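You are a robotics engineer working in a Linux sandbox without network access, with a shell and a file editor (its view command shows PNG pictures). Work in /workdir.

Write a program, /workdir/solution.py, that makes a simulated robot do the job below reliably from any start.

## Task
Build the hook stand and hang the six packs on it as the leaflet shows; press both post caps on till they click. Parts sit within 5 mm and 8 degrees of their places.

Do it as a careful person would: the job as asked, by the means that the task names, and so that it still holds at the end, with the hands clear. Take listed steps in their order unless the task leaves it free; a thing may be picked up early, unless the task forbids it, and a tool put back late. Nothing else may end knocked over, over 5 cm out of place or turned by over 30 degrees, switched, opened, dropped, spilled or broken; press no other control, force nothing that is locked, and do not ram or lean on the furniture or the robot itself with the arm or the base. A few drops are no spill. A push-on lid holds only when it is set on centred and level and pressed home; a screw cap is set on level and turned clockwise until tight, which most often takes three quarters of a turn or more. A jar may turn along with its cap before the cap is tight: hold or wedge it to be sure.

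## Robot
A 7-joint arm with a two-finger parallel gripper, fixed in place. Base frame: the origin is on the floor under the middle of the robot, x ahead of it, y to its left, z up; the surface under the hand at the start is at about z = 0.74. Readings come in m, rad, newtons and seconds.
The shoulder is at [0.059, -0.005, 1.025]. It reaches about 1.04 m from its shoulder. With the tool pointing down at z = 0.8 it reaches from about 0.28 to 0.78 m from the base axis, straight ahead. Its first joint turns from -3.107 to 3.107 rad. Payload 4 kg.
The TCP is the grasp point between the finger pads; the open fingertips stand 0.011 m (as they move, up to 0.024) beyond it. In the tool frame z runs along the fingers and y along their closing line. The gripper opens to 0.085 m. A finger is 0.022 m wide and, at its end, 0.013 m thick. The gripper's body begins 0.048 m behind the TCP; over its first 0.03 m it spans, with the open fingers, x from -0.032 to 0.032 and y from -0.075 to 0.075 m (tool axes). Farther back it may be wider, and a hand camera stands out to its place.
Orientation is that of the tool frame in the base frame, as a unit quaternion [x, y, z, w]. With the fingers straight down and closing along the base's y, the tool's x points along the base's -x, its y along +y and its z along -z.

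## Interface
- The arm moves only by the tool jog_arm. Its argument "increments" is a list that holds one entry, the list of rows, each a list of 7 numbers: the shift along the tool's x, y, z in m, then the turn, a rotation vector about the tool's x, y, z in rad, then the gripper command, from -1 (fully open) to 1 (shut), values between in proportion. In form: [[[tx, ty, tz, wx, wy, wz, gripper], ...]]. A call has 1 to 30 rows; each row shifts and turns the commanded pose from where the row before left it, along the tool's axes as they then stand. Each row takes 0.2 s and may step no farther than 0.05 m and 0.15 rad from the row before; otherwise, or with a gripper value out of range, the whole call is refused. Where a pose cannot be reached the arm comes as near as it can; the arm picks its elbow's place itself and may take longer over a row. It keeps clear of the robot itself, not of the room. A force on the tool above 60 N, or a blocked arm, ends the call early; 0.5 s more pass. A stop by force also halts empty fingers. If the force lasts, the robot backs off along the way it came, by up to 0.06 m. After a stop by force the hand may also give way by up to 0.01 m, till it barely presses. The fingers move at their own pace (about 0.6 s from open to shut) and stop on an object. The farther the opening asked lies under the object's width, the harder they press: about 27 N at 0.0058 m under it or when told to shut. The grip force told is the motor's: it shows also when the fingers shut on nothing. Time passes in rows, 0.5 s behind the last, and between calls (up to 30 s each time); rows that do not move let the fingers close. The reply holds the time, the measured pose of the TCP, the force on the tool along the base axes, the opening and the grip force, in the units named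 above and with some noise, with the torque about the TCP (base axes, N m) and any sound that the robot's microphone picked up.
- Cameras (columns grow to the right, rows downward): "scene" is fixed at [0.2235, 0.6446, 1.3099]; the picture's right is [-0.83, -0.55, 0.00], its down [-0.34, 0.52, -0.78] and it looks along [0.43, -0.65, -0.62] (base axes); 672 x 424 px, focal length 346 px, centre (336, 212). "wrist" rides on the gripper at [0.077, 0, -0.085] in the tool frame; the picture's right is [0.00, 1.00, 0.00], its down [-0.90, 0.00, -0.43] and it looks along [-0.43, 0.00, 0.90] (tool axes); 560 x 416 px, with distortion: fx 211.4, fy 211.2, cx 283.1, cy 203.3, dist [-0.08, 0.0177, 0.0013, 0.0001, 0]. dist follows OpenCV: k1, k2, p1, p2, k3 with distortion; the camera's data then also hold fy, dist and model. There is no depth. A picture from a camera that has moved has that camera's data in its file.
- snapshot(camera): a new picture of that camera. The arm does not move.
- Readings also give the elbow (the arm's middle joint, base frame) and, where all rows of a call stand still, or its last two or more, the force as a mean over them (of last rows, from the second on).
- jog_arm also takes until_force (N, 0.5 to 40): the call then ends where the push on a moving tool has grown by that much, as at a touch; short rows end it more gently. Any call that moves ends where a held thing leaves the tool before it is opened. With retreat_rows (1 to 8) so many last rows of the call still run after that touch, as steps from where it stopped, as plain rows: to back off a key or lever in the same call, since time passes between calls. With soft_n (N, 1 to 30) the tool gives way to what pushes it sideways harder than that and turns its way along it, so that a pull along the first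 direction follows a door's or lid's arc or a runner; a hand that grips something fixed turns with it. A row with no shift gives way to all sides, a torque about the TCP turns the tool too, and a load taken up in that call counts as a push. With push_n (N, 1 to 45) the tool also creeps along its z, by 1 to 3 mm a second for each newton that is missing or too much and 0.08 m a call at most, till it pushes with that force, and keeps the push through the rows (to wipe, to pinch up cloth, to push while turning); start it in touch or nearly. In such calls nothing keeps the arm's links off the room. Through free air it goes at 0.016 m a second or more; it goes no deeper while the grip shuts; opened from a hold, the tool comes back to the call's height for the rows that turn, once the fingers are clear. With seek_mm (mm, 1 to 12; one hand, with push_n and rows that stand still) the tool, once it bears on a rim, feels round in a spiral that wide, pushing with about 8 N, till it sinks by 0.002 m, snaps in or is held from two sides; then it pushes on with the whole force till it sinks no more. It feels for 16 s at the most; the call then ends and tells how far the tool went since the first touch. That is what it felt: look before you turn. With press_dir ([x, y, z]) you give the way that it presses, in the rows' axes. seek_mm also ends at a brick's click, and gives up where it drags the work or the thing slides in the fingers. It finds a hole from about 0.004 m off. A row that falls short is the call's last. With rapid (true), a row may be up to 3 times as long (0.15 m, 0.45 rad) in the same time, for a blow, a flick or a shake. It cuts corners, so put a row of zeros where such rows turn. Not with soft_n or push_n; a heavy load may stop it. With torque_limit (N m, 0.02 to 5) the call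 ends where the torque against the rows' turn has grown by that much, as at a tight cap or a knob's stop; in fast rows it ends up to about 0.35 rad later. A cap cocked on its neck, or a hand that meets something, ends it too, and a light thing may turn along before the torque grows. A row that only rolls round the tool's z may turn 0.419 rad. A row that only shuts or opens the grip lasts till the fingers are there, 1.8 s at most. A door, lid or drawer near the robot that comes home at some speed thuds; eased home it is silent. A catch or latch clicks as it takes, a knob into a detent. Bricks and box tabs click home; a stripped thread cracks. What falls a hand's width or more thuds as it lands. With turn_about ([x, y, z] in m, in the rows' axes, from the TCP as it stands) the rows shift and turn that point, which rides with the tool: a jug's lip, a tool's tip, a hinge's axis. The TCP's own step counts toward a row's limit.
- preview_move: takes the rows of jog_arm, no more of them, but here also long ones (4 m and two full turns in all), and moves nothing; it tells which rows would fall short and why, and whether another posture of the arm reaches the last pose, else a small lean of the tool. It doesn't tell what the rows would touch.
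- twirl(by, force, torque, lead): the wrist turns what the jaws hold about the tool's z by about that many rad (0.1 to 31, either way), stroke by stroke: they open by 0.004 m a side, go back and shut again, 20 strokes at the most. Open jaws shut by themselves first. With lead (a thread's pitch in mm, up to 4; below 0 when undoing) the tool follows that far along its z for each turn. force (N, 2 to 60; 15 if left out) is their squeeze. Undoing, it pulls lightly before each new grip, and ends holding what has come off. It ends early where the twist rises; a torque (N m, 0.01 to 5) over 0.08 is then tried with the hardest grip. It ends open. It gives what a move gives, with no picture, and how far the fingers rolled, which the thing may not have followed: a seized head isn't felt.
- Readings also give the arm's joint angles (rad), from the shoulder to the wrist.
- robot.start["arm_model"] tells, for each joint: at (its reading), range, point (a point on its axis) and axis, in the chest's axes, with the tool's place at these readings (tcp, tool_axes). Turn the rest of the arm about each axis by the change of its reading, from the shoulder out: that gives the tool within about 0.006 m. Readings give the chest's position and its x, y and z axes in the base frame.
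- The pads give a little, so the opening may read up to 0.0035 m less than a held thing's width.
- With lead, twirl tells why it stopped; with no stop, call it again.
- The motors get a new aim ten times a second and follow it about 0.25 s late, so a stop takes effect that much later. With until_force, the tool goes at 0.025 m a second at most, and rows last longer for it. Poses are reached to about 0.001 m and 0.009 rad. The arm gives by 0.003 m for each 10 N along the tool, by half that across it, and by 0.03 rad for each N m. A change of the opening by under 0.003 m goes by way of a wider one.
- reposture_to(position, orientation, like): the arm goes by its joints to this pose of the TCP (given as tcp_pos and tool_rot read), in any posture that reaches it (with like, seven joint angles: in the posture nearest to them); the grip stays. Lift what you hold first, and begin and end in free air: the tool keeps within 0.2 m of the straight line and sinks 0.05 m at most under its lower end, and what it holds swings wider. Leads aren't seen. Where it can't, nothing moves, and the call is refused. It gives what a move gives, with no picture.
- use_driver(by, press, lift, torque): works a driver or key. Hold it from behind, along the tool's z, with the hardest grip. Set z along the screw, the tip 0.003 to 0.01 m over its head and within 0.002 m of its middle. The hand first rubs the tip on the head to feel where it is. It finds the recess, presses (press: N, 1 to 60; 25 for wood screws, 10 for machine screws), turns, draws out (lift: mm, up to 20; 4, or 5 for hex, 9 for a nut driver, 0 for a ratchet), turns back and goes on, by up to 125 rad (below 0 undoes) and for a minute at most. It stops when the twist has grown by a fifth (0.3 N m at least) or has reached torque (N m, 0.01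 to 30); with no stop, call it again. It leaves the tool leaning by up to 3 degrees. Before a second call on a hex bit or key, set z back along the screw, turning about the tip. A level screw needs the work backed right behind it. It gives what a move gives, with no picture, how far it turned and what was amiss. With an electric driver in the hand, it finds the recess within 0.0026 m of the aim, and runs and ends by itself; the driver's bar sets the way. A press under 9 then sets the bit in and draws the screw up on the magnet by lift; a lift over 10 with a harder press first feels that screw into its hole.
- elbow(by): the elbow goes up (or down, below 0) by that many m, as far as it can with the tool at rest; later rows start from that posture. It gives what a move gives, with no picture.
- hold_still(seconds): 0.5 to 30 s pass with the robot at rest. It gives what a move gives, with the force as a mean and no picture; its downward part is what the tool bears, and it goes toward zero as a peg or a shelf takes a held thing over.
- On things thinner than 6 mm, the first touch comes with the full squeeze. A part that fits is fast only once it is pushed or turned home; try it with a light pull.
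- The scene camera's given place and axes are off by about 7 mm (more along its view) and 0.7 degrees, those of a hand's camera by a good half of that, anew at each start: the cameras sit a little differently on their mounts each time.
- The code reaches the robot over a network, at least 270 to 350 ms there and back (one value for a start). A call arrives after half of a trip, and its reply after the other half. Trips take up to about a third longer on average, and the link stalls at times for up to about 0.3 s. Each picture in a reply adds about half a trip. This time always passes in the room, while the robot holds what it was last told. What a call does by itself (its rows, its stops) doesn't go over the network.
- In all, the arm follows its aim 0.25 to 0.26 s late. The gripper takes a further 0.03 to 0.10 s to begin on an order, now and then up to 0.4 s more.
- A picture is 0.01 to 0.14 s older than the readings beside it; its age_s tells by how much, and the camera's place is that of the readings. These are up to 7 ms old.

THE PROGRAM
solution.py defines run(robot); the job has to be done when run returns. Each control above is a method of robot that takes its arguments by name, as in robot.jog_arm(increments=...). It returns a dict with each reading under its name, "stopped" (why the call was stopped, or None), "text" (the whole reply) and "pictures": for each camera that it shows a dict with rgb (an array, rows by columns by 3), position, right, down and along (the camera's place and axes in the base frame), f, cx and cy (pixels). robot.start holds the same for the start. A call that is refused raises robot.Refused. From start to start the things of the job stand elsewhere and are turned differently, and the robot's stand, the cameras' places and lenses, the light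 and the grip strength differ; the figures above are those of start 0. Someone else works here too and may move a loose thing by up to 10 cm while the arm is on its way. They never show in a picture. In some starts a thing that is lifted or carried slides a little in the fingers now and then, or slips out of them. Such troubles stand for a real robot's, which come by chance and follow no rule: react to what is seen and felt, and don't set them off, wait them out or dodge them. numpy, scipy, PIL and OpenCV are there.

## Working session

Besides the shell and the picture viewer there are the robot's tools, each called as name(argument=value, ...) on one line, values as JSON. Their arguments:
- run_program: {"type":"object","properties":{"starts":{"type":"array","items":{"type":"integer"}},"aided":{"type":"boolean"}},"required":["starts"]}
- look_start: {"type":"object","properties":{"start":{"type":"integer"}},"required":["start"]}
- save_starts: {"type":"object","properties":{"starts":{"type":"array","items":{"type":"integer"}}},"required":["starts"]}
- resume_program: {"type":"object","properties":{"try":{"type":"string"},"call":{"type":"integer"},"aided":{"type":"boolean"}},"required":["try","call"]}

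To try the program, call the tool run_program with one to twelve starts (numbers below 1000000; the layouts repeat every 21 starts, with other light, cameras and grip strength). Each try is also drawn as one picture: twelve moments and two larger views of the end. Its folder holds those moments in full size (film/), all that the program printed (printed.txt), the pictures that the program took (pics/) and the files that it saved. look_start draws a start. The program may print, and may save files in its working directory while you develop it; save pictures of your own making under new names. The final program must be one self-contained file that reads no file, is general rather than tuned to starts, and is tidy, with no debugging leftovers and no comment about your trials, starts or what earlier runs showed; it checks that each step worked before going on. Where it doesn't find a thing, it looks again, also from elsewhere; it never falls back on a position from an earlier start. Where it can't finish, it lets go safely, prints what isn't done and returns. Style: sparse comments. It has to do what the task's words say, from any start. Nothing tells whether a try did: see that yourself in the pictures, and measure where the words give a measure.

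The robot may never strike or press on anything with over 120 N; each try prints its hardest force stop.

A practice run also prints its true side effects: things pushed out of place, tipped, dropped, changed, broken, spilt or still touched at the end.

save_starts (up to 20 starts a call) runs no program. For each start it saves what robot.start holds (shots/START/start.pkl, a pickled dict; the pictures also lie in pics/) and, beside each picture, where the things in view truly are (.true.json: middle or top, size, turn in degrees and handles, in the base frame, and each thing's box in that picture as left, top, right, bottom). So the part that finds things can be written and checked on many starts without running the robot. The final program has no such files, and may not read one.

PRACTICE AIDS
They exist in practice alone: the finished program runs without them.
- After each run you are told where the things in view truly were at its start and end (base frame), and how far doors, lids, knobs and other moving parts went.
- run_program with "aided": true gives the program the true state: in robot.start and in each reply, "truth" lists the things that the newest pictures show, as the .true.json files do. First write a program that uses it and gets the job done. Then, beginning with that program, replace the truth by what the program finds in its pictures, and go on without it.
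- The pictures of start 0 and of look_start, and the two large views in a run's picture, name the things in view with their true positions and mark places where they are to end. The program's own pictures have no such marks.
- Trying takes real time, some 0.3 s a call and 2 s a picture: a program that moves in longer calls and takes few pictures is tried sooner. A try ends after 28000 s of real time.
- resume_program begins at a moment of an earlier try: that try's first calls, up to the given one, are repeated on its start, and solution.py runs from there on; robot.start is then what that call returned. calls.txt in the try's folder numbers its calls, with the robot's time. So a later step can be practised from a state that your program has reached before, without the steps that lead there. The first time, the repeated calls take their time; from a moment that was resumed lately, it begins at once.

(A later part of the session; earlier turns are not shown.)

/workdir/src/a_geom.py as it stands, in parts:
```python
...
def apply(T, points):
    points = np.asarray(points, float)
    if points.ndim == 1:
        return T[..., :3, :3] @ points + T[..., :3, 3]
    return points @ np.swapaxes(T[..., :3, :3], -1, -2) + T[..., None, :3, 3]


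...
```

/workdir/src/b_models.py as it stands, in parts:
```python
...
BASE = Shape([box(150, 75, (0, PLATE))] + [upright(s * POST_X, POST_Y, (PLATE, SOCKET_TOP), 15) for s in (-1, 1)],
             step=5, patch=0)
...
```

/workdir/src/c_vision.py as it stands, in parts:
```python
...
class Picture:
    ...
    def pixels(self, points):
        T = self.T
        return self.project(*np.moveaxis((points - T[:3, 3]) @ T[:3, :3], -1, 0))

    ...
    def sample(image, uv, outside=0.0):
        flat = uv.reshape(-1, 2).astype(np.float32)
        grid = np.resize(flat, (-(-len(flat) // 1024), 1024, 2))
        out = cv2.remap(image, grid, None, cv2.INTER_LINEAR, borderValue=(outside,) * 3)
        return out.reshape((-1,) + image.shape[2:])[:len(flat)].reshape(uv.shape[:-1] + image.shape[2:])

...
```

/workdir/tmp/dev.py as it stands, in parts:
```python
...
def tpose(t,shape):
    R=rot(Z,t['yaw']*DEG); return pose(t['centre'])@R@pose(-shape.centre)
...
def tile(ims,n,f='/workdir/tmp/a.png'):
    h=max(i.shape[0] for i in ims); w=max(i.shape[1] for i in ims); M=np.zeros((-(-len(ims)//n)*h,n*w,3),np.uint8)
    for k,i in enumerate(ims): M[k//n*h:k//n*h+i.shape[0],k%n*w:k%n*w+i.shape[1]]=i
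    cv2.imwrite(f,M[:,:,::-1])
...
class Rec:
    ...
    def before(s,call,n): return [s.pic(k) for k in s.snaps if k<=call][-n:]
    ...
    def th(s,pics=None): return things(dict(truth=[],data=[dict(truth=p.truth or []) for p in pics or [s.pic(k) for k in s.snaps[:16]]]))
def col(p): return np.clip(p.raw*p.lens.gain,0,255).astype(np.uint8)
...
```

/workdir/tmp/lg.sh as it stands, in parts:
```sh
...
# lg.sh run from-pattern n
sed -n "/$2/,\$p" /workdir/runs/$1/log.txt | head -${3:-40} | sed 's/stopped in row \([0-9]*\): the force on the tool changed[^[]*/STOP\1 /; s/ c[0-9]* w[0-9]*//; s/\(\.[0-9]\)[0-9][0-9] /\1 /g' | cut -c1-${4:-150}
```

```bash
cd /workdir; cat runs/012_start111/printed.txt | tail -5; dmesg 2>/dev/null | tail -3; cat /sys/fs/cgroup/memory.events /sys/fs/cgroup/memory.max /sys/fs/cgroup/memory.peak 2>/dev/null; cat runs/012_start107/log.txt; for r in 105 106 108 109 112 115 119 122 123; do echo "== $r"; grep -E 'TROUBLE|!!|make room|GIVEN|stuck|candidate|seek|True [0-9]+ [0-9.]+ $' runs/012_start$r/log.txt | sed 's/ c[0-9]* w[0-9]*//; s/stopped in row/S/' | cut -c1-75 | awk '{printf "%s; ", $0}' | cut -c1-1500; echo; done
```

```text
4 8s c3 w0 base 0.00 
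7 14s c4 w0 base 0.00 
10 20s c4 w0 base 0.10 
13 25s c5 w1 base 0.07 
16 30s c6 w1 base 0.07 
19 39s c8 w1 base 0.06 
20 42s c8 w1 end 
== 105
772 1912s TROUBLE the stand is nowhere to be seen None ; 811 2002s TROUBLE the stand is nowhere to be seen None ; 821 2024s GIVEN UP the front green pack ; 850 2081s TROUBLE the stand is nowhere to be seen None ; 889 2171s TROUBLE the stand is nowhere to be seen None ; 926 2254s TROUBLE the stand is nowhere to be seen None ; 963 2336s TROUBLE the stand is nowhere to be seen None ; 

== 106
262 626s seek None 5.41 [7.0 3.4 7.1] False ol's z of: [5.411, -2.443] | th; 270 655s seek None 5.02 [1.4 -2.8 9.3] False [5.411, -2.443] | the tool wen; 336 804s plan hook 6.75 139 True 57 0.45 ; 

== 108
143 331s !! reposture_to None the held thing left the tool; the commanded p; 143 331s TROUBLE the part left the fingers the held thing left the tool; th; 152 347s candidate bar 0.80 [0.723 0.196 0.740] ; 169 384s !! jog_arm None S 5: the held thing left the tool; the commanded p; 169 384s TROUBLE the part left the fingers S 5: the held thing left the too; 178 399s candidate bar 0.82 [0.724 0.196 0.740] ; 532 1200s plan green 5.72 249 True 29 1.03 ; 682 1536s plan green 11.77 208 True 60 1.00 ; 692 1566s TROUBLE no free way for the arm None ; 693 1569s TROUBLE in set_aside no free way for the arm ; 694 1572s TROUBLE in set_aside no free way for the arm ; 695 1575s TROUBLE in set_aside no free way for the arm ; 

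== 109
72 194s make room hook 2.60 ; 224 542s TROUBLE the fingers did not get hold of the part None ; 239 577s candidate cap 0.43 [0.402 0.045 0.740] ; 527 1220s TROUBLE no free way for the arm None ; 661 1538s !! reposture_to thud the held thing left the tool; the commanded ; 661 1538s TROUBLE the part left the fingers the held thing left the tool; t; 669 1556s candidate blue 0.66 [0.573 0.510 0.759] ; 687 1602s TROUBLE no free way for the arm None ; 

== 112
399 920s TROUBLE the part does not go in None ; 598 1405s candidate blue 0.63 [0.459 -0.221 0.747] ; 606 1430s TROUBLE there is no room for the hand None ; 615 1464s TROUBLE there is no room for the hand None ; 624 1500s TROUBLE there is no room for the hand None ; 633 1533s TROUBLE there is no room for the hand None ; 634 1543s GIVEN UP the front blue pack ; 679 1668s !! reposture_to thud the held thing left the tool; the commanded ; 679 1668s TROUBLE the part left the fingers the held thing left the tool; t; 687 1686s candidate orange 0.61 [0.220 -0.181 0.750] ; 694 1702s plan orange 5.74 169 True 10 0.20 ; 821 1991s !! jog_arm None S 3: it sank and bears again, or is held from two; 821 1991s seek S 3: it sank and bears again, or is held from two sides; the; 831 2018s !! jog_arm None S 3: it sank and bears again, or is held from two; 831 2018s seek S 3: it sank and bears again, or is held from two sides; the; 841 2039s !! jog_arm None S 3: it sank and bears again, or is held from two; 841 2039s seek S 3: it sank and bears again, or is held from two sides; the; 878 2129s !! jog_arm None S 3: it sank and bears again, or is held from two; 878 2129s seek S 3: it sank and bears again, or is held from two sides; the; 912 2210s !! jog_arm None S 3: it sank and bears again, or is held from two; 912 2210s seek S 3: it sank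 and bears again, or is held from two sides; the; 946 2291s !! jog_arm None S 3: it sank and bears again, or is held from two; 946 2291s seek S 3: it sank and bear

== 115
306 727s plan hook 6.25 88 True 57 0.49 ; 604 1422s TROUBLE the fingers did not get hold of the part None ; 

== 119
287 650s plan hook 15.49 69 True 54 0.41 ; 316 718s plan hook 6.29 63 True 54 0.44 ; 381 864s plan hook 16.72 62 True 54 0.41 ; 409 932s plan hook 6.64 63 True 54 0.48 ; 877 2072s TROUBLE the part cannot be put there as it is held None ; 896 2114s TROUBLE the hand cannot get to its place None ; 905 2140s TROUBLE the hand cannot get to its place None ; 906 2143s GIVEN UP the front orange pack ; 916 2165s TROUBLE the hand cannot get to its place None ; 925 2182s TROUBLE the hand cannot get to its place None ; 934 2200s TROUBLE the hand cannot get to its place None ; 943 2218s TROUBLE the hand cannot get to its place None ; 944 2222s GIVEN UP the front green pack ; 951 2236s TROUBLE the hand cannot get to its place None ; 959 2249s TROUBLE the hand cannot get to its place None ; 967 2262s TROUBLE the hand cannot get to its place None ; 975 2275s TROUBLE the hand cannot get to its place None ; 

== 122
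246 552s !! jog_arm None S 5: the held thing left the tool; the commanded p; 246 552s TROUBLE the part left the fingers S 5: the held thing left the too; 291 656s plan hook 15.95 71 True 52 0.47 ; 320 722s plan hook 7.75 56 True 47 0.41 ; 360 818s !! reposture_to None the held thing left the tool; the commanded p; 360 818s TROUBLE the part left the fingers the held thing left the tool; th; 371 840s candidate hook 0.35 [0.068 0.674 0.761] ; 390 887s TROUBLE the fingers did not get hold of the part None ; 404 916s candidate hook 0.46 [0.063 0.677 0.765] ; 411 938s plan hook 7.09 90 True 39 0.41 ; 479 1093s candidate hook 0.44 [0.623 0.003 0.766] ; 486 1113s candidate hook 0.34 [0.420 0.219 0.749] ; 493 1134s plan hook 5.17 23 True 42 0.41 ; 533 1229s !! jog_arm None S 5: the held thing left the tool; the commanded ; 533 1229s TROUBLE the part left the fingers S 5: the held thing left the to; 541 1242s candidate hook 0.60 [0.526 0.352 0.750] ; 548 1258s plan hook 15.63 96 True 42 0.41 ; 574 1318s plan hook 6.74 90 True 54 0.45 ; 846 1952s TROUBLE no free way for the arm None ; 889 2052s !! reposture_to thud the held thing left the tool; the commanded ; 889 2052s TROUBLE the part left the fingers the held thing left the tool; t; 1043 2398s TROUBLE the part cannot be put there as it is held None ; 1085 2497s TROUBLE the stand is nowhere to be seen None ; 1095 2517s GIVEN UP the rear green pack ; 1105 2537s plan blue 6.04 183 True 62 0.22 ; 1166 2698s TROUBLE the stand is nowhere t

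== 123
324 781s plan hook 15.86 98 True 57 0.56 ; 351 850s plan hook 5.58 88 True 57 0.43 ; 393 955s !! reposture_to thud the held thing left the tool; the commanded p; 393 955s TROUBLE the part left the fingers the held thing left the tool; th; 402 970s candidate hook 0.36 [0.411 0.008 0.760] ; 409 996s candidate hook 0.34 [0.317 0.257 0.752] ; 426 1054s candidate hook 0.45 [0.348 0.229 0.750] ; 439 1092s make room orange 3.05 ; 465 1160s plan hook 19.59 113 True 57 0.45 ; 493 1227s plan hook 6.30 90 True 57 0.45 ; 
```

```bash
cd /workdir; export OMP_NUM_THREADS=1 OPENBLAS_NUM_THREADS=1; cat > tmp/t20.py <<'E'
exec(open('tmp/dev.py').read())
R=Rec('012_start107'); P=R.before(99,9); print(R.L.gain)
ims=[p.raw for p in P[:3]]+[col(p) for p in P[:3]]
tile(ims,3)
B=tpose([t for t in R.th(P) if 'base' in t['name']][0],BASE)
for p in P[:3]:
    uv=p.pixels(apply(B,[(0,-.058,.006),(0.1,-.066,.006),(0,0,.006),(0,-.12,0),(.1,.1,0)])); print(p.sample(p.raw,uv).tolist())
E
python tmp/t20.py
```

```text
[0.875 0.917 0.944]
[[234, 230, 98], [244, 236, 110], [78, 73, 70], [233, 211, 181], [193, 175, 149]]
[[206, 204, 80], [255, 251, 94], [64, 62, 60], [240, 217, 185], [196, 177, 150]]
[[221, 218, 104], [162, 154, 85], [141, 133, 127], [236, 213, 184], [197, 178, 156]]
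```

View /workdir/tmp/a.png

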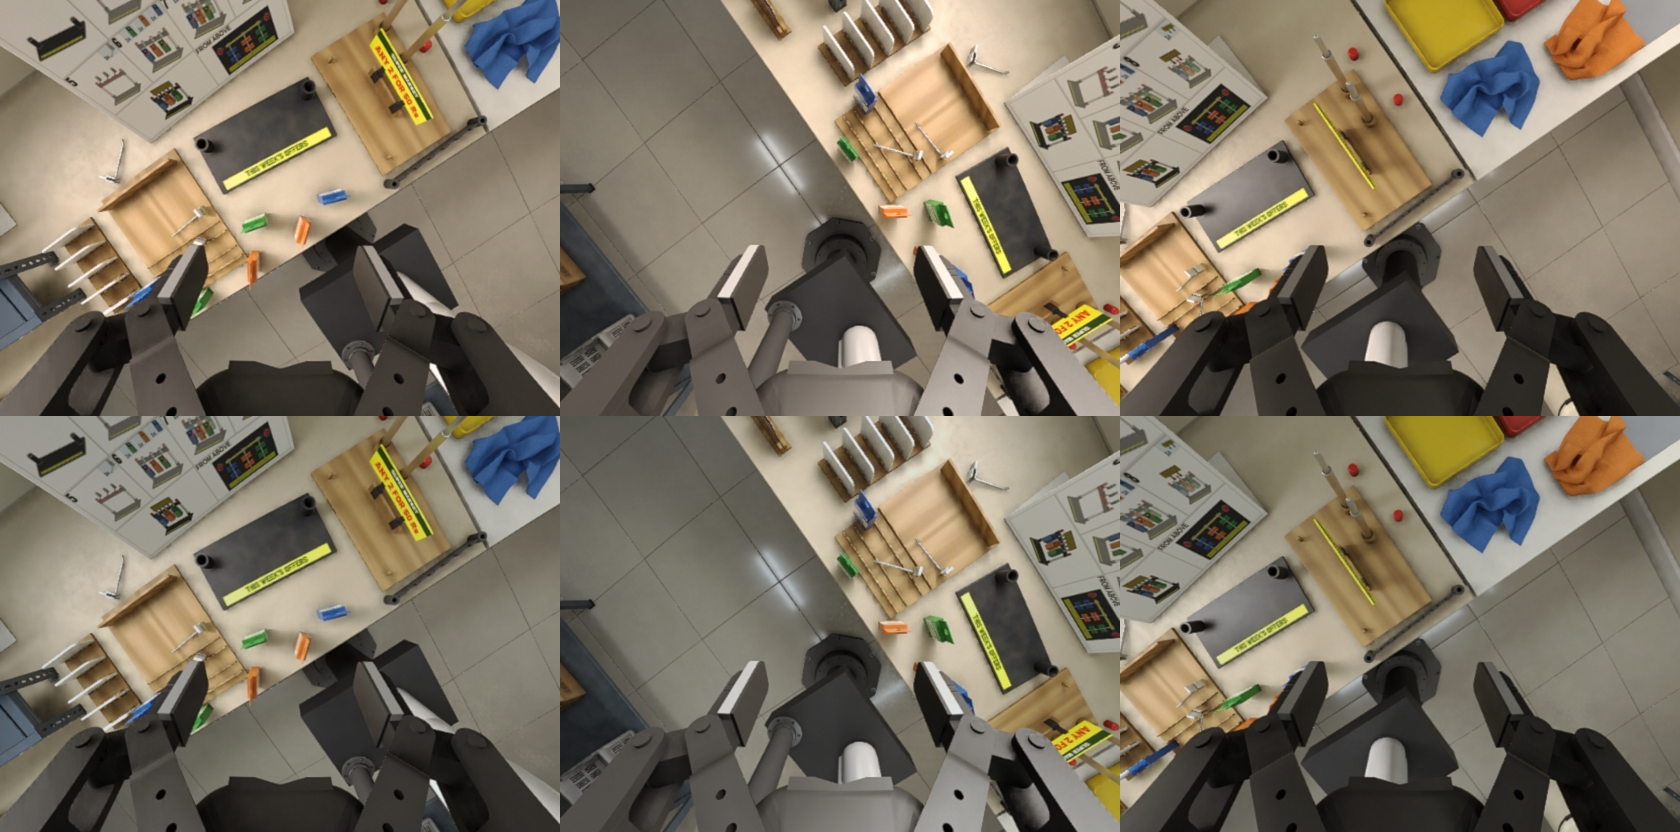

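```bash
cd /workdir; wc -l src/*.py tmp/harness.py; cat build.sh; ls runs | tail -30
```

```text
    97 src/a_geom.py
   189 src/b_models.py
   321 src/c_vision.py
   249 src/c_x_find.py
    91 src/d_kin.py
    64 src/e_world.py
   228 src/f_arm.py
    77 src/g_grips.py
   227 src/h_job.py
   512 src/i_work.py
    48 tmp/harness.py
  2103 total
#!/bin/bash
cd /workdir
if [ "$1" = final ]; then cat src/*.py | grep -v '#dbg' > solution.py; else cat src/*.py tmp/harness.py > solution.py; fi
007_start3
007_start5
007_start7
008_start0
009_start1
009_start10
009_start15
009_start21
010_start1
010_start10
010_start15
010_start21
011_start105
011_start106
011_start109
011_start111
011_start112
011_start120
012_start105
012_start106
012_start107
012_start108
012_start109
012_start110
012_start111
012_start112
012_start115
012_start119
012_start122
012_start123
```

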